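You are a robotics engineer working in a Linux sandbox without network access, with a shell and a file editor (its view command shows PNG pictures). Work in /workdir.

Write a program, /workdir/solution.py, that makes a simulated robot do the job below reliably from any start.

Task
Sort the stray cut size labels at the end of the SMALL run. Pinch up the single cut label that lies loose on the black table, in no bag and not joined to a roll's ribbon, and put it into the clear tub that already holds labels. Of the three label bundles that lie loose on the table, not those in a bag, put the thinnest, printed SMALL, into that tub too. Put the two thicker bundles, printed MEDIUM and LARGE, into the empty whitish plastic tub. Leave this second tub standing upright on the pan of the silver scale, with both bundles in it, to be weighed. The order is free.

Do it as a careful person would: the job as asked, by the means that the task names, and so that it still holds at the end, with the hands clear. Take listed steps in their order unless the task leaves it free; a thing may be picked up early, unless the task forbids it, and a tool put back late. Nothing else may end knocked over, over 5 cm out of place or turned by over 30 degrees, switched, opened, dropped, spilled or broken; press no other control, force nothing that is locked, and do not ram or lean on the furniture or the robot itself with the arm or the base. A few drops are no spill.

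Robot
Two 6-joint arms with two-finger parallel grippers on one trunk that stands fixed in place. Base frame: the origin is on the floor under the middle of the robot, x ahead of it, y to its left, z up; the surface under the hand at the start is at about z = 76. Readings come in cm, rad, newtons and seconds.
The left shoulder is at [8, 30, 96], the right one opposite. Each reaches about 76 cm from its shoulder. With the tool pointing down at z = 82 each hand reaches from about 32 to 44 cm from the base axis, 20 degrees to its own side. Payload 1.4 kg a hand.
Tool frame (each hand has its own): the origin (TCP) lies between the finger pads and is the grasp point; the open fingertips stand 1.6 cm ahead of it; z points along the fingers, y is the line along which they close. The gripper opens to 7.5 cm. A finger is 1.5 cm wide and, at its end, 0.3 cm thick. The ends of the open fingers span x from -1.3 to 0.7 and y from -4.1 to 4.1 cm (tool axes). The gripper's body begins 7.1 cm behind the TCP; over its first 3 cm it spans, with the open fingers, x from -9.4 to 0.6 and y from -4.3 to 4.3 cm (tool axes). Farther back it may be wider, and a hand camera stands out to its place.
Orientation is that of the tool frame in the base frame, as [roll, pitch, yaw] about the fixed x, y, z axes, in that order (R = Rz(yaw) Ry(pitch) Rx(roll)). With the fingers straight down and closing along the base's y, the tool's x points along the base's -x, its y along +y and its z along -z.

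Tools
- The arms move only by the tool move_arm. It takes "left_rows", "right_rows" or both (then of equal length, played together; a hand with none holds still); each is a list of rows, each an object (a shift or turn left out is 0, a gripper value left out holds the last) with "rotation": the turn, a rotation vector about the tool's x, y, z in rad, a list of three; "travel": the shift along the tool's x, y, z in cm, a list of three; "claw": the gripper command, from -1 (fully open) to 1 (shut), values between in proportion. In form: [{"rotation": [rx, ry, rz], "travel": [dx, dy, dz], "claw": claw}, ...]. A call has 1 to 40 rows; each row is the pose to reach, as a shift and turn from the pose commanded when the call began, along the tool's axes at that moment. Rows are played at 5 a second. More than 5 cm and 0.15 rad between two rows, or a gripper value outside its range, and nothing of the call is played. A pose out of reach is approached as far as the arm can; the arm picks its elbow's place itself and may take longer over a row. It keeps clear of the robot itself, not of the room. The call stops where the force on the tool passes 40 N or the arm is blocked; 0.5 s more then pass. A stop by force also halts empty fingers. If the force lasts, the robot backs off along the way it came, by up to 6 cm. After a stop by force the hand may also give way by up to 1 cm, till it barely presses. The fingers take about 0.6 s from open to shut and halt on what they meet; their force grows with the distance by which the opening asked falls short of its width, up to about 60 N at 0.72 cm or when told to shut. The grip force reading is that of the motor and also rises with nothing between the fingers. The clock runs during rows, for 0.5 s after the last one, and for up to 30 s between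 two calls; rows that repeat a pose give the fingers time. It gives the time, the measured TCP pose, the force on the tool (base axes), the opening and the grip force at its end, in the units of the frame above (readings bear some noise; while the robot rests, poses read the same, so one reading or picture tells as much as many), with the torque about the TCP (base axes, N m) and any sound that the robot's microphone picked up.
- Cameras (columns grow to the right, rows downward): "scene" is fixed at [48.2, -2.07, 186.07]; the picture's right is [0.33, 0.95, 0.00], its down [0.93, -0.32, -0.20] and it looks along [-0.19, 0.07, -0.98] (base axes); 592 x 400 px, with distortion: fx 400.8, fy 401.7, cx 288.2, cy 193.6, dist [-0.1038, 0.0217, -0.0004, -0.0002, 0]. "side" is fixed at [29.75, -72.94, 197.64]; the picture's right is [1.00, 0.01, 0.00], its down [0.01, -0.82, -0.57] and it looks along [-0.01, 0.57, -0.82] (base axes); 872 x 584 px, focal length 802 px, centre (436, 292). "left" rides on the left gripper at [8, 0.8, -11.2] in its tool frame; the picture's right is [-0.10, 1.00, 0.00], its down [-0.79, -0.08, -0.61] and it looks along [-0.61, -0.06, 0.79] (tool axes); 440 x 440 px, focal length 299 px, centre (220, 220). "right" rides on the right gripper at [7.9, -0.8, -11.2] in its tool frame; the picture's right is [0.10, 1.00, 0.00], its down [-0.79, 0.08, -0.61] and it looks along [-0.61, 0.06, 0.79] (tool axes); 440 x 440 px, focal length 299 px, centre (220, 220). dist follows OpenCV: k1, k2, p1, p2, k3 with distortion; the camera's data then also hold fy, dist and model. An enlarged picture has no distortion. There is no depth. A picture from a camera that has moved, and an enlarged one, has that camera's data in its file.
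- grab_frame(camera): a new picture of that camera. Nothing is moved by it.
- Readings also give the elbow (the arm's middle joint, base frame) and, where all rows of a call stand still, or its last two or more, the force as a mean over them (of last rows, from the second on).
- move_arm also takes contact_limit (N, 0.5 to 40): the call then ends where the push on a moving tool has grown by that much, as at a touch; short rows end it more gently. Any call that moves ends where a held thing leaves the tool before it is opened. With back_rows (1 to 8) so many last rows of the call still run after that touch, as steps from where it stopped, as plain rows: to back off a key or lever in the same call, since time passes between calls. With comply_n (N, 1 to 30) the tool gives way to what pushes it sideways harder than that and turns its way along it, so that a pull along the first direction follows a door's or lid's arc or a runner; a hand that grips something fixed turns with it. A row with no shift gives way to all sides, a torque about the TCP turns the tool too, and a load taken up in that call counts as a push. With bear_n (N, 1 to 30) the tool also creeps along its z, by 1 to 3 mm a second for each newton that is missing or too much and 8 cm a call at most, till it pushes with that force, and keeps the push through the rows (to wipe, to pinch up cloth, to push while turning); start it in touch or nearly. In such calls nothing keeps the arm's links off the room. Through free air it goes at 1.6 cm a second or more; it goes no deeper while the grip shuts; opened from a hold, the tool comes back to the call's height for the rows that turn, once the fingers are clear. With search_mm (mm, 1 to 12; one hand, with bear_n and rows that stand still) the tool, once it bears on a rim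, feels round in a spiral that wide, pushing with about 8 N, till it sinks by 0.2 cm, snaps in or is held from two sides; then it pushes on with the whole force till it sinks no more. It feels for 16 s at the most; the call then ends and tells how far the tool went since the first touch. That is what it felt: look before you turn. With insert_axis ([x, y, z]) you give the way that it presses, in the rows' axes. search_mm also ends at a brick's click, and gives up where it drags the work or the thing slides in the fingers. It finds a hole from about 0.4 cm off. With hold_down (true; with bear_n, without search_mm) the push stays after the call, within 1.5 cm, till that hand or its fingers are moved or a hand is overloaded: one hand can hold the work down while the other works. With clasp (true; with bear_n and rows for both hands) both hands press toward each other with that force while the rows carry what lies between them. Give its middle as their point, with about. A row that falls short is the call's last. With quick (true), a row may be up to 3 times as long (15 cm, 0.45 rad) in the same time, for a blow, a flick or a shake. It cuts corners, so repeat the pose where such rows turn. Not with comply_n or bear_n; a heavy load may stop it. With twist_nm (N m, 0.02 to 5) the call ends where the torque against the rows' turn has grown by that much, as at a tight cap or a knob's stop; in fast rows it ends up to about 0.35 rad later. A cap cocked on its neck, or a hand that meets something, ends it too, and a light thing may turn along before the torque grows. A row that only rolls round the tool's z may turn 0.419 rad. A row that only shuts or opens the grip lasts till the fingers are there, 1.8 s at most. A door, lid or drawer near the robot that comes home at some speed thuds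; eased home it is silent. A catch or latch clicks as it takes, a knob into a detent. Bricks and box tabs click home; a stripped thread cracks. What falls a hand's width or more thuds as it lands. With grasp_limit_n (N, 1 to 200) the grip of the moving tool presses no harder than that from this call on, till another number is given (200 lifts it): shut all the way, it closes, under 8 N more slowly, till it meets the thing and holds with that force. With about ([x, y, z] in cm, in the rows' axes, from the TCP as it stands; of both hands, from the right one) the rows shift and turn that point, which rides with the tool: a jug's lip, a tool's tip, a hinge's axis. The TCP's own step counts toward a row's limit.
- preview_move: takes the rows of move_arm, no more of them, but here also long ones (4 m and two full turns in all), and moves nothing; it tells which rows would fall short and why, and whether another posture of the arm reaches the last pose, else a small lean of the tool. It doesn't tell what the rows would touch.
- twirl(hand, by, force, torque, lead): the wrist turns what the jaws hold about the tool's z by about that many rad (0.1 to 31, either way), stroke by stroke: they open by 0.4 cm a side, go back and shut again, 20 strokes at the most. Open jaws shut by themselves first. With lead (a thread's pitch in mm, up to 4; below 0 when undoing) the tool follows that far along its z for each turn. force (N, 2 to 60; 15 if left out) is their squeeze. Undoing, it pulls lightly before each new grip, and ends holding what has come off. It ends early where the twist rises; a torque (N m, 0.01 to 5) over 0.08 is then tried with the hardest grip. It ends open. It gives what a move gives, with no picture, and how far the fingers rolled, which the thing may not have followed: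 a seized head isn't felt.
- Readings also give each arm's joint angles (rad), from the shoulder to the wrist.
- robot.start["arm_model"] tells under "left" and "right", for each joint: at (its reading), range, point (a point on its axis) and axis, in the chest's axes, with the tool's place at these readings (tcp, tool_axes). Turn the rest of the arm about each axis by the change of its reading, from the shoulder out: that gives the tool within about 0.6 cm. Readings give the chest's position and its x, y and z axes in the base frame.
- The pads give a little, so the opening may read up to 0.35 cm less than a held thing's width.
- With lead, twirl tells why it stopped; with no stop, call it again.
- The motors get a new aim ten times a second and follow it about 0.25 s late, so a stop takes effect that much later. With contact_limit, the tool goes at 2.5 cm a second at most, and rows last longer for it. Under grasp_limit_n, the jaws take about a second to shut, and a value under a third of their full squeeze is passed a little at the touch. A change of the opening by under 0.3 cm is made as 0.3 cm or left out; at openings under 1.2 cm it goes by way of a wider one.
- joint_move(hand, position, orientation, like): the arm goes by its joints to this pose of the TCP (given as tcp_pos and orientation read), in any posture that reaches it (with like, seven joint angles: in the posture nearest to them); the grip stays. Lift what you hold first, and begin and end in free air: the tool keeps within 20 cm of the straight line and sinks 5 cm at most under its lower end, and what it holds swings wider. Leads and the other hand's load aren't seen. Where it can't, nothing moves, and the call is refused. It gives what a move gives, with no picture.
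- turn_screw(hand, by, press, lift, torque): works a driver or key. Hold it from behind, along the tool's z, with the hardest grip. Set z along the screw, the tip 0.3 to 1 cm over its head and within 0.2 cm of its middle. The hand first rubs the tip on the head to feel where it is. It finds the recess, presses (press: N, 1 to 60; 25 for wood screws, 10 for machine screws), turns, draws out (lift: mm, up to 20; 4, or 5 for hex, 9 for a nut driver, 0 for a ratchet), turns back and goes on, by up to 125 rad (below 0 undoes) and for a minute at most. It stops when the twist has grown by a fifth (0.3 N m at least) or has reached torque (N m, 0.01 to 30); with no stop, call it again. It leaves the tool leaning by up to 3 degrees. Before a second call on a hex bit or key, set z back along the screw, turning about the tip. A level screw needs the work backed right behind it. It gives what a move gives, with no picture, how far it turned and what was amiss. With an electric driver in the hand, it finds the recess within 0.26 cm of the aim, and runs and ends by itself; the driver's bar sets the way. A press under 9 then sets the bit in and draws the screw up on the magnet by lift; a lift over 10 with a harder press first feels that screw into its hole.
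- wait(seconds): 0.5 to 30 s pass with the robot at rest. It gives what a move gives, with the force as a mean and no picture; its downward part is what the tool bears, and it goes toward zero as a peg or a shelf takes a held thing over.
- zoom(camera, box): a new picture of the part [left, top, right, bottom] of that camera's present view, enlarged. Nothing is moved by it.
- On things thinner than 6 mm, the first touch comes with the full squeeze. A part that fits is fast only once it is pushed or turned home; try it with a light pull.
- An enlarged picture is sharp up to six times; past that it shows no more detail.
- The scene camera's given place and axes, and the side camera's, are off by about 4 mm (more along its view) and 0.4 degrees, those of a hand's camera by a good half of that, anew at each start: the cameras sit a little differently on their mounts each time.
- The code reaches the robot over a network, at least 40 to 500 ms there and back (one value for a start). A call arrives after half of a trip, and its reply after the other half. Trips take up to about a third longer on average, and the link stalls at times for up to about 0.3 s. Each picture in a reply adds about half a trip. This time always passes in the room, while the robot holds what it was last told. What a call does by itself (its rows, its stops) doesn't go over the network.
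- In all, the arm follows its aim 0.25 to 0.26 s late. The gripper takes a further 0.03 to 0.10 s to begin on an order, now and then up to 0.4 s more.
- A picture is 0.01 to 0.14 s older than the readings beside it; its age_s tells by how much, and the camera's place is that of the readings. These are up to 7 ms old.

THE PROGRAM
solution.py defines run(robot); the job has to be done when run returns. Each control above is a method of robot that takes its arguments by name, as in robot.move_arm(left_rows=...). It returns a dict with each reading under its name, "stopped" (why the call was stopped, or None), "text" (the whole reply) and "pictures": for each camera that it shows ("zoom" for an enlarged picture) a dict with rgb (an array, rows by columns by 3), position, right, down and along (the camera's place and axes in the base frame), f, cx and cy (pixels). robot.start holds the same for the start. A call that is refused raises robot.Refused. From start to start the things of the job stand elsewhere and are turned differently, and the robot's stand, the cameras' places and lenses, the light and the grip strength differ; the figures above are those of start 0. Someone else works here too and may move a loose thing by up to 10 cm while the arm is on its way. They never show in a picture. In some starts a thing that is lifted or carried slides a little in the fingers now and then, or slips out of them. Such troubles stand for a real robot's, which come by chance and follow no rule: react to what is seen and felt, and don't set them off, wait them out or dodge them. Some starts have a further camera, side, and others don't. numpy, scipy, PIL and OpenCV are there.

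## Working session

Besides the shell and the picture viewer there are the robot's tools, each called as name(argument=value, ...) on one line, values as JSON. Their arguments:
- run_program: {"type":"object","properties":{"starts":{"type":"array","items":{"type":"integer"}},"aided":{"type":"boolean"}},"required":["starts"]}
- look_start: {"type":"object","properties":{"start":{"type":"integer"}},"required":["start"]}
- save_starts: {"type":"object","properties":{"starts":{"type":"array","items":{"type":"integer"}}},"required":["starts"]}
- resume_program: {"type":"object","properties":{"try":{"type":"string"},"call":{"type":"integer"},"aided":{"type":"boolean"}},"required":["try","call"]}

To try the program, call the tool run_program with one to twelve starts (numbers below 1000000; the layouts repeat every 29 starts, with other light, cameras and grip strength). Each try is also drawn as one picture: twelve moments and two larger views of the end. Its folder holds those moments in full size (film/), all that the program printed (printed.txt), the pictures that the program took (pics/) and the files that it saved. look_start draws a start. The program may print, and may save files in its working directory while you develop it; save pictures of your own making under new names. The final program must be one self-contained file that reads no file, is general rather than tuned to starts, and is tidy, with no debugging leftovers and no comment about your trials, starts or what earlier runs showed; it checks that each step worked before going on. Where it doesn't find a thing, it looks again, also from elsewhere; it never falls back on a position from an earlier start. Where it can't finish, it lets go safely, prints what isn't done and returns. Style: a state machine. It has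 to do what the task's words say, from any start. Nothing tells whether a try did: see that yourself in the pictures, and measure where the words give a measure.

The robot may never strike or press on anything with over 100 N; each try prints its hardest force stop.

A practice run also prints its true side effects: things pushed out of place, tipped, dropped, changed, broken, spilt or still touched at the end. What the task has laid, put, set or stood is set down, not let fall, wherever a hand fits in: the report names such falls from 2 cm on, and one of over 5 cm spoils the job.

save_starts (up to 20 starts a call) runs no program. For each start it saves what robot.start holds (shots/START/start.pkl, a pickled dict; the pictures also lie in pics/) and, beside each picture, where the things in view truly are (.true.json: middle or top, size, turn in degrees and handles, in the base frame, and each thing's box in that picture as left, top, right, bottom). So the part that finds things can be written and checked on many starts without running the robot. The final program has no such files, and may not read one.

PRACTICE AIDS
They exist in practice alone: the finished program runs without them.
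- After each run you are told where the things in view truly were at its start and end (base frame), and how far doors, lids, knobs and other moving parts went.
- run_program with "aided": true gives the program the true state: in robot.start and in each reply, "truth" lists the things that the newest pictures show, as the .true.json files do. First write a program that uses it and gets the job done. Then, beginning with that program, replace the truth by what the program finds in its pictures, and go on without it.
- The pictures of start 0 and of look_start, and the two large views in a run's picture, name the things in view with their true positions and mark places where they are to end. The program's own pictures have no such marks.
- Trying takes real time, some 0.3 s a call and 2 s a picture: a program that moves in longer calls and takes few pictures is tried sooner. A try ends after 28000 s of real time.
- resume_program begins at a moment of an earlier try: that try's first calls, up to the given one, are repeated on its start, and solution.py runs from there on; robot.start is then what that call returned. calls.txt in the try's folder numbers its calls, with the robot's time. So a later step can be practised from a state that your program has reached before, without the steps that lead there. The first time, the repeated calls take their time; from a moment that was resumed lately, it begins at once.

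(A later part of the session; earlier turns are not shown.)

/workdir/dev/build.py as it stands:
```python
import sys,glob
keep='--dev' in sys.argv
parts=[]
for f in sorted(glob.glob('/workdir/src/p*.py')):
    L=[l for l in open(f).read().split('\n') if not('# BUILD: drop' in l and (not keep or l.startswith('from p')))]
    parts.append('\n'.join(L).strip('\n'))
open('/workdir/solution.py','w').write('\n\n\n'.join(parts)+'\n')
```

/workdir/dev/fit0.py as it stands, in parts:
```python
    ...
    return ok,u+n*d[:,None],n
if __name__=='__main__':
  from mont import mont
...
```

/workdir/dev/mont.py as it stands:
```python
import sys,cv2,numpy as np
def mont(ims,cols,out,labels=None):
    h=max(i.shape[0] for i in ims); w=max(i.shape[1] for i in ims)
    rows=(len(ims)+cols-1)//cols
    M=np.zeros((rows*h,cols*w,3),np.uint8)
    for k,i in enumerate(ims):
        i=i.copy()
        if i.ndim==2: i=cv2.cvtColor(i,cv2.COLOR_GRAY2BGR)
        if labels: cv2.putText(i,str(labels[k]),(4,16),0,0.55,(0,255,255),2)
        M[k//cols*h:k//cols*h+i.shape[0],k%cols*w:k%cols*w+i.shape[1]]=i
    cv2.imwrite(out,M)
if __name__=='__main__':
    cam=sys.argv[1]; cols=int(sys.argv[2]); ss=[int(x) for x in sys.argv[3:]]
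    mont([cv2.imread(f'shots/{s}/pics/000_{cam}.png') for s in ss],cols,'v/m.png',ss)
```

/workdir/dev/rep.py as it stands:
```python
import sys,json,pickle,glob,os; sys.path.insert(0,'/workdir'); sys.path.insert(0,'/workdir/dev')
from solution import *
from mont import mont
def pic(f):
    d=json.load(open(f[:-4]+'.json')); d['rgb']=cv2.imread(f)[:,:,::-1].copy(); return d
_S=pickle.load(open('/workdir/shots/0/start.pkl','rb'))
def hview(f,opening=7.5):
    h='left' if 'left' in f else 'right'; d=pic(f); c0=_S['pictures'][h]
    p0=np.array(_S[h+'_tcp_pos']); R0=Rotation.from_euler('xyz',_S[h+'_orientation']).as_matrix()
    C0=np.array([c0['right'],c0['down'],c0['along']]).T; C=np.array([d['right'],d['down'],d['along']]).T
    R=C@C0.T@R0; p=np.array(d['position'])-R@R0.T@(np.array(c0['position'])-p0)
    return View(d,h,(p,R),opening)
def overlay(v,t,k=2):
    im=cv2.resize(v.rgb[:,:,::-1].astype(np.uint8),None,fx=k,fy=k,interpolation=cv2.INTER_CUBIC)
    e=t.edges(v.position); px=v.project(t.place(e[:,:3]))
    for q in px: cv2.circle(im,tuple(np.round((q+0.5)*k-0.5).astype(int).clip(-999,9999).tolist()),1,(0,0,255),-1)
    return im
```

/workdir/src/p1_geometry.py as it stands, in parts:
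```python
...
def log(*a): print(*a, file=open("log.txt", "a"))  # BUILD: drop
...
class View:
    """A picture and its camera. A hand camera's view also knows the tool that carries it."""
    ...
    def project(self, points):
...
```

run_program(starts=[50,51,52,53,54,55], aided=true)

```text
start 50: the program ran to its end; ended at 203 s after 125 calls; force stops 0; side effects: none; picture: runs/023_start50/film.png
truly, at the start (base frame, cm): single cut label middle [32.5, -20.0, 76.0], its own corners [[31.4, -16.9, 76.0], [29.2, -19.6, 76.0], [33.6, -23.1, 76.1], [35.8, -20.3, 76.0]], 100% lying open; label tub middle [52.3, -19.2, 81.9], turned -90.0 degrees; bundle of 100 SMALL labels middle [32.9, 12.7, 76.8], turned 124.0 degrees; bundle of 150 MEDIUM labels middle [32.4, 28.4, 77.2], turned 16.0 degrees; spare tub middle [47.0, 22.0, 81.9], turned -90.0 degrees; bundle of 200 LARGE labels middle [39.6, 34.2, 77.6], turned -118.0 degrees; kitchen scale pan top [64.0, 26.8, 77.8], turned 0.0 degrees; fourth label of the ribbon middle [43.1, -25.7, 80.9], its own corners [[41.0, -23.7, 80.1], [40.5, -27.2, 80.1], [45.3, -27.8, 80.3], [45.8, -24.3, 80.3]], 99% lying open; label roll middle [43.1, -25.7, 78.7], turned -97.0 degrees; third label of the ribbon middle [45.2, -26.0, 77.8], its own corners [[45.8, -24.3, 80.3], [45.4, -27.8, 80.3], [43.2, -27.5, 76.0], [43.7, -24.1, 76.0]], 54% lying open; care label middle [38.1, -34.8, 76.7], its own corners [[35.1, -33.4, 76.6], [35.4, -36.8, 76.6], [41.0, -36.2, 76.4], [40.6, -32.7, 76.3]], 100% lying open; care label middle [41.2, -33.0, 76.2], its own corners [[44.5, -33.6, 76.0], [43.3, -30.4, 76.1], [38.0, -32.2, 76.1], [39.2, -35.5, 76.2]], 100% lying open; size label middle [41.1, -34.8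, 76.5], its own corners [[38.0, -33.4, 77.1], [38.4, -36.9, 76.8], [44.1, -36.2, 76.5], [43.7, -32.7, 76.6]], 100% lying open; brand label middle [44.5, -34.2, 76.9], its own corners [[42.5, -36.9, 76.8], [45.9, -37.1, 77.0], [46.3, -31.5, 76.5], [42.8, -31.3, 76.3]], 100% lying open; brand label middle [44.2, -33.8, 76.7], its own corners [[43.4, -30.5, 76.3], [41.0, -33.0, 76.4], [44.9, -37.0, 76.8], [47.4, -34.5, 77.0]], 100% lying open; brand label middle [39.3, -34.7, 76.1], its own corners [[38.5, -37.9, 76.1], [41.8, -36.9, 76.0], [40.2, -31.5, 76.1], [36.9, -32.5, 76.1]], 100% lying open
truly, at the end (base frame, cm): single cut label middle [36.1, -21.6, 76.5], its own corners [[35.6, -19.1, 76.1], [33.7, -22.0, 76.0], [36.8, -24.2, 76.1], [38.9, -21.4, 76.0]], 96% lying open; label tub middle [52.3, -19.2, 81.9], turned -90.0 degrees; bundle of 100 SMALL labels middle [29.9, 11.4, 76.8], turned 124.0 degrees; bundle of 150 MEDIUM labels middle [36.3, 23.7, 78.8], turned -122.0 degrees; spare tub middle [46.8, 22.1, 81.9], turned -92.0 degrees; bundle of 200 LARGE labels middle [48.2, 19.5, 78.0], turned -156.0 degrees; kitchen scale pan top [64.0, 26.8, 77.8], turned 0.0 degrees; concrete weight middle [43.2, 61.1, 78.6], turned -90.0 degrees; brand label middle [38.9, -37.9, 76.1], its own corners [[38.4, -34.6, 76.0], [35.7, -36.9, 76.1], [39.4, -41.1, 76.1], [42.0, -38.9, 76.1]], 100% lying open; care label middle [41.8, -42.0, 76.2], its own corners [[42.6, -45.2, 76.3], [45.1, -42.7, 76.3], [41.1, -38.7, 76.0], [38.6, -41.2, 76.1]], 100% lying open; care label middle [38.1, -34.8, 76.7], its own corners [[35.1, -33.4, 76.6], [35.4, -36.8, 76.6], [41.0, -36.2, 76.4], [40.6, -32.7, 76.3]], 100% lying open; size label middle [40.0, -36.7, 76.8], its own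 corners [[39.2, -39.8, 76.7], [42.5, -38.7, 76.4], [40.8, -33.4, 77.2], [37.5, -34.5, 77.4]], 100% lying open; care label middle [40.3, -37.3, 76.2], its own corners [[38.2, -34.7, 76.2], [37.0, -38.0, 76.2], [42.3, -39.9, 76.2], [43.5, -36.6, 76.2]], 100% lying open; care label middle [43.9, -43.2, 76.2], its own corners [[46.5, -45.2, 76.0], [46.9, -41.8, 76.1], [41.3, -41.0, 76.0], [40.9, -44.6, 76.2]], 100% lying open; care label middle [42.6, -38.6, 76.4], its own corners [[45.4, -40.3, 76.4], [45.3, -36.8, 76.6], [39.7, -37.0, 76.3], [39.8, -40.5, 76.1]], 100% lying open; care label middle [44.1, -40.0, 76.4], its own corners [[41.8, -42.4, 76.5], [45.2, -43.1, 76.5], [46.4, -37.6, 76.6], [43.0, -36.9, 76.4]], 100% lying open
truly, parts that move: kitchen scale tare button slides from 0 (shut) to 2 (open) mm: -0 at the start, -0 to -0 on the way, -0 at the end
LARGE: the item is not where it was
Done.

start 51: the program crashed; ended at 47 s after 34 calls; force stops 0; side effects: none; picture: runs/023_start51/film.png
truly, at the start (base frame, cm): single cut label middle [32.5, -25.0, 76.0], its own corners [[31.4, -21.9, 76.0], [29.2, -24.6, 76.0], [33.6, -28.1, 76.1], [35.8, -25.3, 76.0]], 100% lying open; label tub middle [52.3, -24.2, 81.9], turned -90.0 degrees; bundle of 100 SMALL labels middle [34.2, 13.6, 76.8], turned -117.0 degrees; bundle of 150 MEDIUM labels middle [33.5, 23.6, 77.2], turned 63.0 degrees; spare tub middle [47.0, 17.0, 81.9], turned -90.0 degrees; bundle of 200 LARGE labels middle [39.1, 31.2, 77.6], turned 83.0 degrees; kitchen scale pan top [64.0, 21.8, 77.8], turned 0.0 degrees; fourth label of the ribbon middle [43.1, -30.7, 80.9], its own corners [[41.0, -28.7, 80.1], [40.5, -32.2, 80.1], [45.3, -32.8, 80.3],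 [45.8, -29.3, 80.3]], 99% lying open; label roll middle [43.1, -30.7, 78.7], turned -97.0 degrees; second label of the ribbon middle [40.6, -30.4, 76.0], its own corners [[43.6, -29.1, 76.0], [43.2, -32.5, 76.0], [37.6, -31.8, 76.0], [38.1, -28.4, 76.0]], 100% lying open; end label of the ribbon middle [35.0, -29.7, 76.0], its own corners [[38.0, -28.4, 76.0], [37.6, -31.8, 76.0], [32.0, -31.1, 76.0], [32.4, -27.7, 76.0]], 100% lying open; care label middle [41.2, -38.0, 76.2], its own corners [[44.5, -38.6, 76.0], [43.3, -35.4, 76.1], [38.0, -37.2, 76.1], [39.2, -40.5, 76.2]], 100% lying open; brand label middle [45.1, -36.6, 76.1], its own corners [[48.3, -37.3, 76.1], [47.2, -34.0, 76.1], [41.8, -35.8, 76.2], [43.0, -39.1, 76.2]], 100% lying open; care label middle [38.1, -39.8, 76.7], its own corners [[35.1, -38.4, 76.6], [35.4, -41.8, 76.6], [41.0, -41.2, 76.4], [40.6, -37.7, 76.3]], 100% lying open; brand label middle [44.2, -38.8, 76.7], its own corners [[43.4, -35.5, 76.3], [41.0, -38.0, 76.4], [44.9, -42.0, 76.8], [47.4, -39.5, 77.0]], 100% lying open; brand label middle [44.5, -39.2, 76.9], its own corners [[42.5, -41.9, 76.8], [45.9, -42.1, 77.0], [46.3, -36.5, 76.5], [42.8, -36.3, 76.3]], 100% lying open
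truly, at the end (base frame, cm): single cut label middle [42.7, -27.3, 76.9], its own corners [[42.0, -25.2, 76.0], [40.4, -28.2, 76.8], [43.3, -29.6, 77.0], [45.3, -27.0, 76.2]], 100% lying open; label tub middle [52.3, -24.2, 81.9], turned -90.0 degrees; bundle of 100 SMALL labels middle [34.2, 13.6, 76.8], turned -117.0 degrees; bundle of 150 MEDIUM labels middle [33.5, 23.6, 77.2], turned 63.0 degrees; spare tub middle [47.0, 17.0, 81.9], turned -90.0 degrees; bundle of 200 LARGE labels middle [39.1, 31.2, 77.6], turned 83.0 degrees; kitchen scale pan top [64.0, 21.8, 77.8], turned 0.0 degrees; concrete weight middle [43.2, 56.1, 78.6], turned -90.0 degrees; brand label middle [38.9, -42.9, 76.1], its own corners [[38.4, -39.6, 76.0], [35.7, -41.9, 76.1], [39.4, -46.1, 76.1], [42.0, -43.9, 76.1]], 100% lying open; care label middle [38.1, -39.8, 76.7], its own corners [[35.1, -38.4, 76.6], [35.4, -41.8, 76.6], [41.0, -41.2, 76.4], [40.6, -37.7, 76.3]], 100% lying open; size label middle [38.0, -39.9, 76.3], its own corners [[34.8, -39.2, 76.7], [35.9, -42.5, 76.5], [41.3, -40.6, 76.3], [40.1, -37.3, 76.2]], 100% lying open; care label middle [41.8, -47.0, 76.2], its own corners [[42.6, -50.2, 76.3], [45.1, -47.7, 76.3], [41.1, -43.7, 76.0], [38.6, -46.2, 76.1]], 100% lying open; size label middle [40.0, -41.7, 76.8], its own corners [[39.2, -44.8, 76.7], [42.5, -43.7, 76.4], [40.8, -38.4, 77.2], [37.5, -39.5, 77.4]], 100% lying open; care label middle [40.3, -42.3, 76.2], its own corners [[38.2, -39.7, 76.2], [37.0, -43.0, 76.2], [42.3, -44.9, 76.2], [43.5, -41.6, 76.2]], 100% lying open; brand label middle [39.3, -39.7, 76.1], its own corners [[38.5, -42.9, 76.1], [41.8, -41.9, 76.0], [40.2, -36.5, 76.1], [36.9, -37.5, 76.1]], 100% lying open; care label middle [43.9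, -48.2, 76.2], its own corners [[46.5, -50.2, 76.0], [46.9, -46.8, 76.1], [41.3, -46.0, 76.0], [40.9, -49.6, 76.2]], 100% lying open
Traceback (most recent call last):
  File "solution.py", line 1348, in run
    DropJob(robot).run()
    ~~~~~~~~~~~~~~~~~~^^
  File "solution.py", line 1027, in run
    state = state()
  File "solution.py", line 1335, in deposit
    if c[2] > 75 and c[2] < 82 and all(np.linalg.norm(c[:2] - self.scene[n].xy) > 9 for n in ("label tub", "spare tub")):
                                   ~~~^^^^^^^^^^^^^^^^^^^^^^^^^^^^^^^^^^^^^^^^^^^^^^^^^^^^^^^^^^^^^^^^^^^^^^^^^^^^^^^^^^
  File "solution.py", line 1335, in <genexpr>
    if c[2] > 75 and c[2] < 82 and all(np.linalg.norm(c[:2] - self.scene[n].xy) > 9 for n in ("label tub", "spare tub")):
                                                              ~~~~~~~~~~^^^
  File "solution.py", line 885, in __getitem__
    return self.things[name]
           ~~~~~~~~~~~^^^^^^
KeyError: 'spare tub'

start 52: the program crashed; ended at 61 s after 38 calls; force stops 0; side effects: none; picture: runs/023_start52/film.png
truly, at the start (base frame, cm): single cut label middle [32.5, -20.0, 76.0], its own corners [[31.4, -16.9, 76.0], [29.2, -19.6, 76.0], [33.6, -23.1, 76.1], [35.8, -20.3, 76.0]], 100% lying open; label tub middle [52.3, -19.2, 81.9], turned -90.0 degrees; bundle of 100 SMALL labels middle [33.7, 12.1, 76.8], turned -133.0 degrees; bundle of 150 MEDIUM labels middle [33.5, 20.2, 77.2], turned 161.0 degrees; spare tub middle [47.0, 22.0, 81.9], turned -90.0 degrees; bundle of 200 LARGE labels middle [31.9, 32.9, 77.6], turned 50.0 degrees; kitchen scale pan top [64.0, 26.8, 77.8], turned 0.0 degrees; fourth label of the ribbon middle [43.1, -25.7, 80.9], its own corners [[41.0, -23.7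, 80.1], [40.5, -27.2, 80.1], [45.3, -27.8, 80.3], [45.8, -24.3, 80.3]], 99% lying open; label roll middle [43.1, -25.7, 78.7], turned -97.0 degrees; care label middle [38.1, -34.8, 76.7], its own corners [[35.1, -33.4, 76.6], [35.4, -36.8, 76.6], [41.0, -36.2, 76.4], [40.6, -32.7, 76.3]], 100% lying open; care label middle [41.2, -33.0, 76.2], its own corners [[44.5, -33.6, 76.0], [43.3, -30.4, 76.1], [38.0, -32.2, 76.1], [39.2, -35.5, 76.2]], 100% lying open; third label of the ribbon middle [45.2, -26.0, 77.8], its own corners [[45.8, -24.3, 80.3], [45.4, -27.8, 80.3], [43.2, -27.5, 76.0], [43.7, -24.1, 76.0]], 54% lying open; size label middle [41.1, -34.8, 76.5], its own corners [[38.0, -33.4, 77.1], [38.4, -36.9, 76.8], [44.1, -36.2, 76.5], [43.7, -32.7, 76.6]], 100% lying open; brand label middle [44.5, -34.2, 76.9], its own corners [[42.5, -36.9, 76.8], [45.9, -37.1, 77.0], [46.3, -31.5, 76.5], [42.8, -31.3, 76.3]], 100% lying open; brand label middle [44.2, -33.8, 76.7], its own corners [[43.4, -30.5, 76.3], [41.0, -33.0, 76.4], [44.9, -37.0, 76.8], [47.4, -34.5, 77.0]], 100% lying open; size label middle [38.0, -34.9, 76.3], its own corners [[34.8, -34.2, 76.7], [35.9, -37.5, 76.5], [41.3, -35.6, 76.3], [40.1, -32.3, 76.2]], 100% lying open
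truly, at the end (base frame, cm): single cut label middle [43.2, -20.7, 76.5], its own corners [[43.5, -18.2, 76.1], [40.8, -20.4, 76.0], [43.2, -23.5, 76.0], [46.0, -21.4, 76.0]], 96% lying open; label tub middle [52.3, -19.2, 81.9], turned -90.0 degrees; bundle of 100 SMALL labels middle [33.7, 12.1, 76.8], turned -133.0 degrees; bundle of 150 MEDIUM labels middle [33.5, 20.2, 77.2], turned 161.0 degrees; spare tub middle [47.0, 22.0, 81.9], turned -90.0 degrees; bundle of 200 LARGE labels middle [31.9, 32.9, 77.6], turned 50.0 degrees; kitchen scale pan top [64.0, 26.8, 77.8], turned 0.0 degrees; concrete weight middle [43.2, 61.1, 78.6], turned -90.0 degrees; brand label middle [38.9, -37.9, 76.1], its own corners [[38.4, -34.6, 76.0], [35.7, -36.9, 76.1], [39.4, -41.1, 76.1], [42.0, -38.9, 76.1]], 100% lying open; care label middle [41.8, -42.0, 76.2], its own corners [[42.6, -45.2, 76.3], [45.1, -42.7, 76.3], [41.1, -38.7, 76.0], [38.6, -41.2, 76.1]], 100% lying open; care label middle [38.1, -34.8, 76.7], its own corners [[35.1, -33.4, 76.6], [35.4, -36.8, 76.6], [41.0, -36.2, 76.4], [40.6, -32.7, 76.3]], 100% lying open; size label middle [40.0, -36.7, 76.8], its own corners [[39.2, -39.8, 76.7], [42.5, -38.7, 76.4], [40.8, -33.4, 77.2], [37.5, -34.5, 77.4]], 100% lying open; size label middle [38.0, -34.9, 76.3], its own corners [[34.8, -34.2, 76.7], [35.9, -37.5, 76.5], [41.3, -35.6, 76.3], [40.1, -32.3, 76.2]], 100% lying open; care label middle [40.3, -37.3, 76.2], its own corners [[38.2, -34.7, 76.2], [37.0, -38.0, 76.2], [42.3, -39.9, 76.2], [43.5, -36.6, 76.2]], 100% lying open; care label middle [43.9, -43.2, 76.2], its own corners [[46.5, -45.2, 76.0], [46.9, -41.8, 76.1], [41.3, -41.0, 76.0], [40.9, -44.6, 76.2]], 100% lying open; care label middle [42.6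, -38.6, 76.4], its own corners [[45.4, -40.3, 76.4], [45.3, -36.8, 76.6], [39.7, -37.0, 76.3], [39.8, -40.5, 76.1]], 100% lying open
Traceback (most recent call last):
  File "solution.py", line 1348, in run
    DropJob(robot).run()
    ~~~~~~~~~~~~~~~~~~^^
  File "solution.py", line 1027, in run
    state = state()
  File "solution.py", line 1335, in deposit
    if c[2] > 75 and c[2] < 82 and all(np.linalg.norm(c[:2] - self.scene[n].xy) > 9 for n in ("label tub", "spare tub")):
                                   ~~~^^^^^^^^^^^^^^^^^^^^^^^^^^^^^^^^^^^^^^^^^^^^^^^^^^^^^^^^^^^^^^^^^^^^^^^^^^^^^^^^^^
  File "solution.py", line 1335, in <genexpr>
    if c[2] > 75 and c[2] < 82 and all(np.linalg.norm(c[:2] - self.scene[n].xy) > 9 for n in ("label tub", "spare tub")):
                                                              ~~~~~~~~~~^^^
  File "solution.py", line 885, in __getitem__
    return self.things[name]
           ~~~~~~~~~~~^^^^^^
KeyError: 'spare tub'

start 53: the program ran to its end; ended at 202 s after 127 calls; force stops 0; side effects: none; picture: runs/023_start53/film.png
truly, at the start (base frame, cm): single cut label middle [32.5, -20.0, 76.0], its own corners [[31.4, -16.9, 76.0], [29.2, -19.6, 76.0], [33.6, -23.1, 76.1], [35.8, -20.3, 76.0]], 100% lying open; label tub middle [52.3, -19.2, 81.9], turned -90.0 degrees; bundle of 100 SMALL labels middle [33.2, 11.7, 76.8], turned -19.0 degrees; bundle of 150 MEDIUM labels middle [32.6, 19.5, 77.2], turned 138.0 degrees; spare tub middle [47.0, 22.0, 81.9], turned -90.0 degrees; bundle of 200 LARGE labels middle [37.6, 36.2, 77.6], turned 47.0 degrees; kitchen scale pan top [64.0, 26.8, 77.8], turned 0.0 degrees; fourth label of the ribbon middle [43.1, -25.7, 80.9], its own corners [[41.0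, -23.7, 80.1], [40.5, -27.2, 80.1], [45.3, -27.8, 80.3], [45.8, -24.3, 80.3]], 99% lying open; label roll middle [43.1, -25.7, 78.7], turned -97.0 degrees; third label of the ribbon middle [45.2, -26.0, 77.8], its own corners [[45.8, -24.3, 80.3], [45.4, -27.8, 80.3], [43.2, -27.5, 76.0], [43.7, -24.1, 76.0]], 54% lying open; care label middle [41.2, -33.0, 76.2], its own corners [[44.5, -33.6, 76.0], [43.3, -30.4, 76.1], [38.0, -32.2, 76.1], [39.2, -35.5, 76.2]], 100% lying open; care label middle [38.1, -34.8, 76.7], its own corners [[35.1, -33.4, 76.6], [35.4, -36.8, 76.6], [41.0, -36.2, 76.4], [40.6, -32.7, 76.3]], 100% lying open; size label middle [41.1, -34.8, 76.5], its own corners [[38.0, -33.4, 77.1], [38.4, -36.9, 76.8], [44.1, -36.2, 76.5], [43.7, -32.7, 76.6]], 100% lying open; brand label middle [44.5, -34.2, 76.9], its own corners [[42.5, -36.9, 76.8], [45.9, -37.1, 77.0], [46.3, -31.5, 76.5], [42.8, -31.3, 76.3]], 100% lying open; brand label middle [44.2, -33.8, 76.7], its own corners [[43.4, -30.5, 76.3], [41.0, -33.0, 76.4], [44.9, -37.0, 76.8], [47.4, -34.5, 77.0]], 100% lying open; brand label middle [39.3, -34.7, 76.1], its own corners [[38.5, -37.9, 76.1], [41.8, -36.9, 76.0], [40.2, -31.5, 76.1], [36.9, -32.5, 76.1]], 100% lying open
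truly, at the end (base frame, cm): single cut label middle [47.1, -20.1, 86.8], its own corners [[46.8, -18.5, 84.9], [44.6, -20.7, 86.5], [47.7, -22.5, 88.1], [49.9, -20.4, 86.5]], 86% lying open; label tub middle [52.3, -19.2, 81.9], turned -90.0 degrees; bundle of 100 SMALL labels middle [42.4, -2.3, 77.9], turned -101.0 degrees; bundle of 150 MEDIUM labels middle [35.9, 19.8, 77.2], turned -18.0 degrees; spare tub middle [47.0, 22.0, 81.9], turned -90.0 degrees; bundle of 200 LARGE labels middle [30.4, 32.5, 77.6], turned 58.0 degrees; kitchen scale pan top [64.0, 26.8, 77.8], turned 0.0 degrees; concrete weight middle [43.2, 61.1, 78.6], turned -90.0 degrees; care label middle [41.8, -42.0, 76.2], its own corners [[42.6, -45.2, 76.3], [45.1, -42.7, 76.3], [41.1, -38.7, 76.0], [38.6, -41.2, 76.1]], 100% lying open; care label middle [38.1, -34.8, 76.7], its own corners [[35.1, -33.4, 76.6], [35.4, -36.8, 76.6], [41.0, -36.2, 76.4], [40.6, -32.7, 76.3]], 100% lying open; size label middle [40.0, -36.7, 76.8], its own corners [[39.2, -39.8, 76.7], [42.5, -38.7, 76.4], [40.8, -33.4, 77.2], [37.5, -34.5, 77.4]], 100% lying open; size label middle [38.0, -34.9, 76.3], its own corners [[34.8, -34.2, 76.7], [35.9, -37.5, 76.5], [41.3, -35.6, 76.3], [40.1, -32.3, 76.2]], 100% lying open; care label middle [43.9, -43.2, 76.2], its own corners [[46.5, -45.2, 76.0], [46.9, -41.8, 76.1], [41.3, -41.0, 76.0], [40.9, -44.6, 76.2]], 100% lying open; care label middle [42.6, -38.6, 76.4], its own corners [[45.4, -40.3, 76.4], [45.3, -36.8, 76.6], [39.7, -37.0, 76.3], [39.8, -40.5, 76.1]], 100% lying open; care label middle [44.1, -40.0, 76.4], its own corners [[41.8, -42.4, 76.5], [45.2, -43.1, 76.5], [46.4, -37.6, 76.6], [43.0, -36.9, 76.4]], 100% lying open; size label middle [41.1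, -34.8, 76.5], its own corners [[38.0, -33.4, 77.1], [38.4, -36.9, 76.8], [44.1, -36.2, 76.5], [43.7, -32.7, 76.6]], 100% lying open
LARGE: the item is not where it was
Done.

start 54: the program ran to its end; ended at 173 s after 123 calls; force stops 0; side effects: none; picture: runs/023_start54/film.png
truly, at the start (base frame, cm): single cut label middle [27.5, -20.0, 76.0], its own corners [[26.4, -16.9, 76.0], [24.2, -19.6, 76.0], [28.6, -23.1, 76.1], [30.8, -20.3, 76.0]], 100% lying open; label tub middle [47.3, -19.2, 81.9], turned -90.0 degrees; bundle of 100 SMALL labels middle [27.5, 12.1, 76.8], turned 30.0 degrees; bundle of 150 MEDIUM labels middle [29.2, 21.8, 77.2], turned -98.0 degrees; spare tub middle [42.0, 22.0, 81.9], turned -90.0 degrees; bundle of 200 LARGE labels middle [34.5, 38.6, 77.6], turned -25.0 degrees; kitchen scale pan top [59.0, 26.8, 77.8], turned 0.0 degrees; fourth label of the ribbon middle [38.1, -25.7, 80.9], its own corners [[36.0, -23.7, 80.1], [35.5, -27.2, 80.1], [40.3, -27.8, 80.3], [40.8, -24.3, 80.3]], 99% lying open; label roll middle [38.1, -25.7, 78.7], turned -97.0 degrees; third label of the ribbon middle [40.2, -26.0, 77.8], its own corners [[40.8, -24.3, 80.3], [40.4, -27.8, 80.3], [38.2, -27.5, 76.0], [38.7, -24.1, 76.0]], 54% lying open; brand label middle [39.5, -34.2, 76.9], its own corners [[37.5, -36.9, 76.8], [40.9, -37.1, 77.0], [41.3, -31.5, 76.5], [37.8, -31.3, 76.3]], 100% lying open; brand label middle [39.2, -33.8, 76.7], its own corners [[38.4, -30.5, 76.3], [36.0, -33.0, 76.4], [39.9, -37.0, 76.8], [42.4, -34.5, 77.0]], 100% lying open; care label middle [42.6, -32.3, 76.5], its own corners [[43.7, -35.4, 76.8], [45.9, -32.6, 76.5], [41.5, -29.2, 76.4], [39.3, -31.8, 76.2]], 100% lying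 open; size label middle [41.2, -32.9, 76.4], its own corners [[42.0, -29.7, 76.3], [38.7, -30.8, 76.1], [40.3, -36.1, 76.4], [43.7, -35.0, 76.7]], 100% lying open; brand label middle [40.1, -31.6, 76.1], its own corners [[43.3, -32.3, 76.1], [42.2, -29.0, 76.1], [36.8, -30.8, 76.2], [38.0, -34.1, 76.2]], 100% lying open; brand label middle [42.7, -34.8, 77.1], its own corners [[39.7, -33.6, 77.2], [40.3, -37.1, 77.1], [45.8, -36.0, 76.6], [45.2, -32.6, 76.9]], 100% lying open
truly, at the end (base frame, cm): single cut label middle [40.2, -20.6, 86.0], its own corners [[40.4, -18.5, 87.3], [40.0, -19.4, 83.9], [40.9, -22.5, 84.6], [41.4, -22.1, 88.0]], 50% lying open; label tub middle [47.3, -19.2, 81.9], turned -90.0 degrees; bundle of 100 SMALL labels middle [36.1, -2.4, 77.4], turned -124.0 degrees; bundle of 150 MEDIUM labels middle [30.4, 23.6, 77.2], turned -61.0 degrees; spare tub middle [42.0, 22.0, 81.9], turned -90.0 degrees; bundle of 200 LARGE labels middle [35.8, 31.5, 77.6], turned 133.0 degrees; kitchen scale pan top [59.0, 26.8, 77.8], turned 0.0 degrees; concrete weight middle [38.2, 61.1, 78.6], turned -90.0 degrees; care label middle [36.8, -42.0, 76.2], its own corners [[37.6, -45.2, 76.3], [40.1, -42.7, 76.3], [36.1, -38.7, 76.0], [33.6, -41.2, 76.1]], 100% lying open; brand label middle [33.9, -37.9, 76.1], its own corners [[33.4, -34.6, 76.0], [30.7, -36.9, 76.1], [34.4, -41.1, 76.1], [37.0, -38.9, 76.1]], 100% lying open; care label middle [38.9, -43.2, 76.2], its own corners [[41.5, -45.2, 76.0], [41.9, -41.8, 76.1], [36.3, -41.0, 76.0], [35.9, -44.6, 76.2]], 100% lying open; size label middle [35.0, -36.7, 76.8], its own corners [[34.2, -39.8, 76.7], [37.5, -38.7, 76.4], [35.8, -33.4, 77.2], [32.5, -34.5, 77.4]], 100% lying open; care label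 middle [35.3, -37.3, 76.2], its own corners [[33.2, -34.7, 76.2], [32.0, -38.0, 76.2], [37.3, -39.9, 76.2], [38.5, -36.6, 76.2]], 100% lying open; care label middle [33.1, -34.8, 76.7], its own corners [[30.1, -33.4, 76.6], [30.4, -36.8, 76.6], [36.0, -36.2, 76.4], [35.6, -32.7, 76.3]], 100% lying open; size label middle [33.0, -34.9, 76.3], its own corners [[29.8, -34.2, 76.7], [30.9, -37.5, 76.5], [36.3, -35.6, 76.3], [35.1, -32.3, 76.2]], 100% lying open; care label middle [37.6, -38.6, 76.4], its own corners [[40.4, -40.3, 76.4], [40.3, -36.8, 76.6], [34.7, -37.0, 76.3], [34.8, -40.5, 76.1]], 100% lying open
Done.

start 55: the program ran to its end; ended at 243 s after 123 calls; force stops 0; side effects: none; picture: runs/023_start55/film.png
truly, at the start (base frame, cm): single cut label middle [27.5, -25.0, 76.0], its own corners [[26.4, -21.9, 76.0], [24.2, -24.6, 76.0], [28.6, -28.1, 76.1], [30.8, -25.3, 76.0]], 100% lying open; label tub middle [47.3, -24.2, 81.9], turned -90.0 degrees; bundle of 100 SMALL labels middle [28.7, 8.0, 76.8], turned -115.0 degrees; bundle of 150 MEDIUM labels middle [28.8, 16.0, 77.2], turned 65.0 degrees; spare tub middle [42.0, 17.0, 81.9], turned -90.0 degrees; bundle of 200 LARGE labels middle [27.3, 27.5, 77.6], turned 134.0 degrees; kitchen scale pan top [59.0, 21.8, 77.8], turned 0.0 degrees; fourth label of the ribbon middle [38.1, -30.7, 80.9], its own corners [[36.0, -28.7, 80.1], [35.5, -32.2, 80.1], [40.3, -32.8, 80.3], [40.8, -29.3, 80.3]], 99% lying open; label roll middle [38.1, -30.7, 78.7], turned -97.0 degrees; end label of the ribbon middle [30.0, -29.7, 76.0], its own corners [[33.0, -28.4, 76.0], [32.6, -31.8, 76.0], [27.0, -31.1, 76.0], [27.4, -27.7, 76.0]], 100% lying open; second label of the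 ribbon middle [35.6, -30.4, 76.0], its own corners [[38.6, -29.1, 76.0], [38.2, -32.5, 76.0], [32.6, -31.8, 76.0], [33.1, -28.4, 76.0]], 100% lying open; third label of the ribbon middle [40.2, -31.0, 77.8], its own corners [[40.8, -29.3, 80.3], [40.4, -32.8, 80.3], [38.2, -32.5, 76.0], [38.7, -29.1, 76.0]], 54% lying open; care label middle [33.1, -39.8, 76.7], its own corners [[30.1, -38.4, 76.6], [30.4, -41.8, 76.6], [36.0, -41.2, 76.4], [35.6, -37.7, 76.3]], 100% lying open; care label middle [36.2, -38.0, 76.2], its own corners [[39.5, -38.6, 76.0], [38.3, -35.4, 76.1], [33.0, -37.2, 76.1], [34.2, -40.5, 76.2]], 100% lying open; size label middle [33.0, -39.9, 76.3], its own corners [[29.8, -39.2, 76.7], [30.9, -42.5, 76.5], [36.3, -40.6, 76.3], [35.1, -37.3, 76.2]], 100% lying open; brand label middle [34.3, -39.7, 76.1], its own corners [[33.5, -42.9, 76.1], [36.8, -41.9, 76.0], [35.2, -36.5, 76.1], [31.9, -37.5, 76.1]], 100% lying open
truly, at the end (base frame, cm): single cut label middle [30.4, -16.9, 76.8], its own corners [[32.2, -18.9, 77.0], [32.4, -15.5, 76.0], [28.4, -15.2, 76.4], [29.3, -17.8, 76.0]], 96% lying open; label tub middle [47.3, -24.2, 81.9], turned -90.0 degrees; bundle of 100 SMALL labels middle [36.0, -7.3, 77.2], turned -101.0 degrees; bundle of 150 MEDIUM labels middle [30.8, 15.3, 77.2], turned 100.0 degrees; spare tub middle [42.0, 17.0, 81.9], turned -90.0 degrees; bundle of 200 LARGE labels middle [31.3, 27.6, 77.6], turned 11.0 degrees; kitchen scale pan top [59.0, 21.8, 77.8], turned 0.0 degrees; concrete weight middle [38.2, 56.1, 78.6], turned -90.0 degrees; brand label middle [33.9, -42.9, 76.1], its own corners [[33.4, -39.6, 76.0], [30.7, -41.9, 76.1], [34.4, -46.1, 76.1], [37.0, -43.9, 76.1]], 100% lying open; care label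 middle [36.8, -47.0, 76.2], its own corners [[37.6, -50.2, 76.3], [40.1, -47.7, 76.3], [36.1, -43.7, 76.0], [33.6, -46.2, 76.1]], 100% lying open; care label middle [33.1, -39.8, 76.7], its own corners [[30.1, -38.4, 76.6], [30.4, -41.8, 76.6], [36.0, -41.2, 76.4], [35.6, -37.7, 76.3]], 100% lying open; size label middle [35.0, -41.7, 76.8], its own corners [[34.2, -44.8, 76.7], [37.5, -43.7, 76.4], [35.8, -38.4, 77.2], [32.5, -39.5, 77.4]], 100% lying open; size label middle [33.0, -39.9, 76.3], its own corners [[29.8, -39.2, 76.7], [30.9, -42.5, 76.5], [36.3, -40.6, 76.3], [35.1, -37.3, 76.2]], 100% lying open; care label middle [35.3, -42.3, 76.2], its own corners [[33.2, -39.7, 76.2], [32.0, -43.0, 76.2], [37.3, -44.9, 76.2], [38.5, -41.6, 76.2]], 100% lying open; care label middle [38.9, -48.2, 76.2], its own corners [[41.5, -50.2, 76.0], [41.9, -46.8, 76.1], [36.3, -46.0, 76.0], [35.9, -49.6, 76.2]], 100% lying open; care label middle [37.6, -43.6, 76.4], its own corners [[40.4, -45.3, 76.4], [40.3, -41.8, 76.6], [34.7, -42.0, 76.3], [34.8, -45.5, 76.1]], 100% lying open
MEDIUM: the item is not where it was
Done.
```

```bash
cd /workdir && for s in 51 52; do sed -n 1,10p runs/023_start$s/log.txt | grep -v '    T' | cut -c1-110; done; grep -h DROP runs/023_*/log.txt | sed 's/"corners.*"top_z"/top/; s/"name": "[^"]*",//' | cut -c1-170; python3 - <<'E'
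import sys,glob,os,re; sys.path.insert(0,'dev')
from mont import *
ims=[cv2.imread(f'runs/023_start{s}/pics/'+sorted(f for f in os.listdir(f'runs/023_start{s}/pics') if 'scene.png' in f)[1]) for s in (51,52)]
for s in (51,52):
    z=sorted(glob.glob(f'runs/023_start{s}/pics/*zoom.png'))[1:3]
    ims+=[cv2.imread(f) for f in z]
mont(ims,3,'v/m.png')
E
```

```text
survey None 0.0 0
  scale [65.3 22.3 77.8] 0.95 1.0 174.0
  tub [48.2 17.3 87.8] 0.73 0.53 0.5
  tub [ 53.4 -23.9  87.8] 0.68 0.92 3.8
  tub [73.4 -1.5 87.8] 0.36 0.19 4.0
  tub [40.  52.  87.8] 0.34 0.19 1.0
  stack SMALL [35.4 14. ] m 0.93 0.93 s 0.99 SMALL [0.84 0.24 0.29] red 0.43 dark 1.00
  stack MEDIUM [34.7 23.9] m 0.92 0.94 s 0.84 MEDIUM [0.33 0.76 0.29] red 0.41 dark 1.00
  stack LARGE [40.2 31.6] m 0.88 0.86 s 0.84 LARGE [0.41 0.27 0.81] red 0.41 dark 1.00
survey None 0.0 0
  scale [64.7 26.6 77.8] 0.89 0.97 185.0
  tub [ 52.8 -19.1  87.8] 0.77 0.77 5.0
  tub [47.9 21.7 87.8] 0.61 0.57 0.7
  tub [ 78.7 -44.7  87.8] 0.42 0.16 6.4
  tub [72.2  2.5 87.8] 0.34 0.24 4.1
  stack MEDIUM [34.4 20.1] m 0.94 0.93 s 0.81 MEDIUM [0.49 0.76 0.3 ] red 0.36 dark 1.00
  stack SMALL [34.6 12. ] m 0.94 0.91 s 1.00 SMALL [0.88 0.27 0.31] red 0.40 dark 1.00
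  stack LARGE [32.8 32.6] m 0.92 0.93 s 0.89 LARGE [0.43 0.24 0.82] red 0.31 dark 1.00
DROP label 0.15 [{ "centre": [36.1, -21.6, 76.5], top: 77.7, "lies_open": 0.96}]
DROP SMALL 0.01 [{ "centre": [29.9, 11.4, 76.8], "size": [3.5, 5.6, 1.6], "yaw": 124.0, "tilt": 0, "foot_top_z": [76.0, 77.6]}]
DROP MEDIUM 0.62 [{ "centre": [36.3, 23.7, 78.8], "size": [3.5, 5.6, 2.4], "yaw": -122.0, "tilt": 90, "foot_top_z": [76.0, 81.6]}]
DROP LARGE 0.69 [{ "centre": [48.2, 19.5, 78.0], "size": [3.5, 5.6, 3.2], "yaw": -156.0, "tilt": 180, "foot_top_z": [76.4, 79.6]}]
DROP label 0.41 [{ "centre": [42.7, -27.3, 76.9], top: 78.4, "lies_open": 1.0}]
DROP label 0.53 [{ "centre": [43.2, -20.7, 76.5], top: 77.7, "lies_open": 0.96}]
DROP label 0.71 [{ "centre": [47.1, -20.1, 86.8], top: 88.1, "lies_open": 0.86}]
DROP LARGE 0.17 [{ "centre": [30.4, 32.5, 77.6], "size": [3.5, 5.6, 3.2], "yaw": 58.0, "tilt": 0, "foot_top_z": [76.0, 79.2]}]
DROP MEDIUM 0.61 [{ "centre": [35.9, 19.8, 77.2], "size": [3.5, 5.6, 2.4], "yaw": -18.0, "tilt": 180, "foot_top_z": [76.0, 78.4]}]
DROP SMALL 0.43 [{ "centre": [42.4, -2.4, 77.9], "size": [3.5, 5.6, 1.6], "yaw": -102.0, "tilt": 159, "foot_top_z": [76.1, 79.7]}]
DROP label 0.65 [{ "centre": [40.2, -20.6, 86.0], top: 88.0, "lies_open": 0.5}]
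DROP LARGE 0.57 [{ "centre": [35.8, 31.5, 77.6], "size": [3.5, 5.6, 3.2], "yaw": 133.0, "tilt": 180, "foot_top_z": [76.0, 79.2]}]
DROP SMALL 0.49 [{ "centre": [36.1, -2.4, 77.4], "size": [3.5, 5.6, 1.6], "yaw": -124.0, "tilt": 167, "foot_top_z": [76.0, 78.9]}]
DROP MEDIUM 0.47 [{ "centre": [30.4, 23.6, 77.2], "size": [3.5, 5.6, 2.4], "yaw": -61.0, "tilt": 0, "foot_top_z": [76.0, 78.4]}]
DROP label 0.18 [{ "centre": [30.4, -16.9, 76.8], top: 78.3, "lies_open": 0.96}]
DROP LARGE 0.71 [{ "centre": [31.3, 27.6, 77.6], "size": [3.5, 5.6, 3.2], "yaw": 11.0, "tilt": 180, "foot_top_z": [76.0, 79.2]}]
DROP SMALL 0.46 [{ "centre": [36.0, -7.3, 77.2], "size": [3.5, 5.6, 1.6], "yaw": -100.0, "tilt": 171, "foot_top_z": [76.0, 78.5]}]
DROP MEDIUM 0.4 [{ "centre": [30.8, 15.3, 77.2], "size": [3.5, 5.6, 2.4], "yaw": 100.0, "tilt": 0, "foot_top_z": [76.0, 78.4]}]
```

View /workdir/v/m.png

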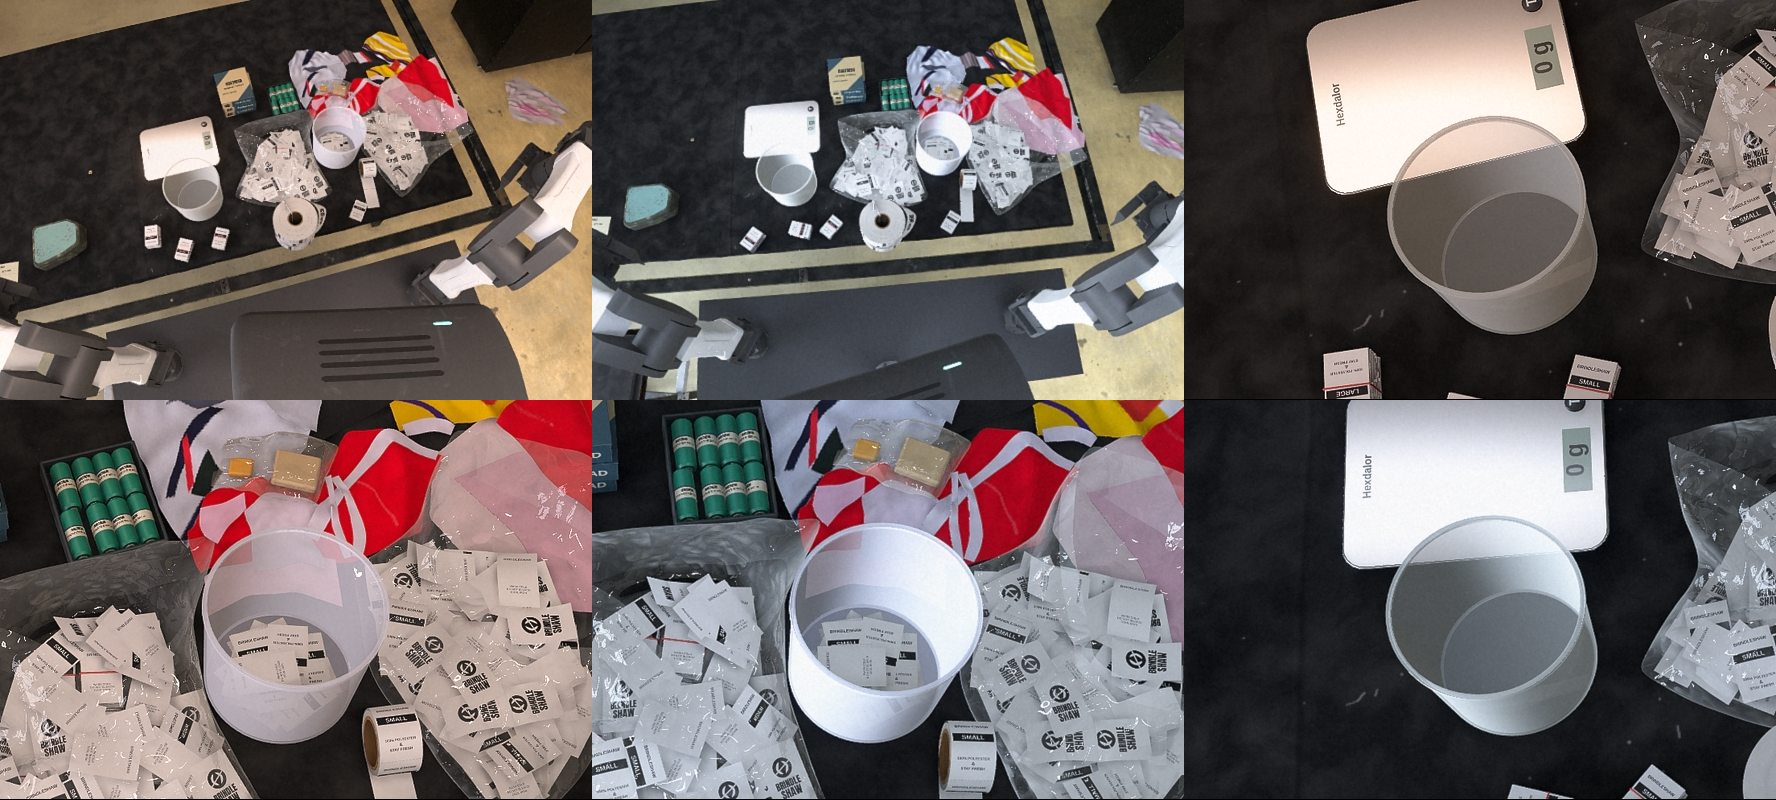

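```bash
cd /workdir && grep -h 'sight Tub' runs/019*/log.txt runs/02*/log.txt | sed 's/.* s \([0-9.]*\) .*/\1/' | sort -n | awk '{a[NR]=$1} END{print NR, a[1],a[2],a[3],a[5],a[10],a[20],a[int(NR/2)]}'; grep -h 'sight Stack' runs/019*/log.txt runs/02*/log.txt | sed 's/.* s \([0-9.]*\) .*/\1/' | sort -n | awk '{a[NR]=$1} END{print NR, a[1],a[2],a[3],a[4],a[5],a[6],a[7],a[8],a[10],a[20],a[int(NR/2)]}'; cat > dev/drops.py <<'E'
import sys,glob,os,re,json; sys.path.insert(0,'/workdir/dev')
from rep import *
def drops(pattern):
    for d in sorted(glob.glob(pattern)):
        D=[l for l in open(d+'/log.txt') if l.startswith('DROP')]
        P=sorted(glob.glob(d+'/pics/*.png')); kind=[p.split('_')[-1][:-4] for p in P]
        idx=[]
        for i,k in enumerate(kind):
            if k=='scene' and i>4 and kind[i-1] in('left','right') and i+1<len(kind) and kind[i+1]=='zoom':
                z=json.load(open(P[i+1][:-4]+'.json')); idx.append(i)
        out=[]
        for l in D:
            t=json.loads(l[l.index('['):])[0]; c=np.array(t['centre'])
            for i in idx:
                v=View(pic(P[i+1]))
                if np.linalg.norm(v.project(c)-[296,200])<12 and v.focal[0]>1500:
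                    prev=max(j for j in range(i) if kind[j]=='scene')
                    yield dict(item=l.split()[1],truth=t,before=P[prev],after=P[i],zoom=P[i+1],hand=P[i+2] if i+2<len(P) and kind[i+2] in('left','right') else None,dir=d)
                    idx=[j for j in idx if j>i]; break
if __name__=='__main__':
    L=list(drops('runs/023_*')); print(len(L))
    ims=[];lab=[]
    for x in L:
        ims.append(cv2.imread(x['zoom'])[80:320,176:416]); lab.append(x['dir'][-2:]+x['item'][:3])
    mont(ims,6,'v/m.png',lab)
    H=[x for x in L if x['hand']]
    mont([cv2.imread(x['hand'])[:260,90:350] for x in H],6,'v/m2.png',[x['dir'][-2:]+x['item'][:3] for x in H])
E
python3 dev/build.py --dev; python3 dev/drops.py
```

```text
271 0.56 0.57 0.59 0.61 0.64 0.67 0.80
273 0.33 0.58 0.59 0.62 0.64 0.64 0.66 0.84 0.84 0.94 1.00
18
```

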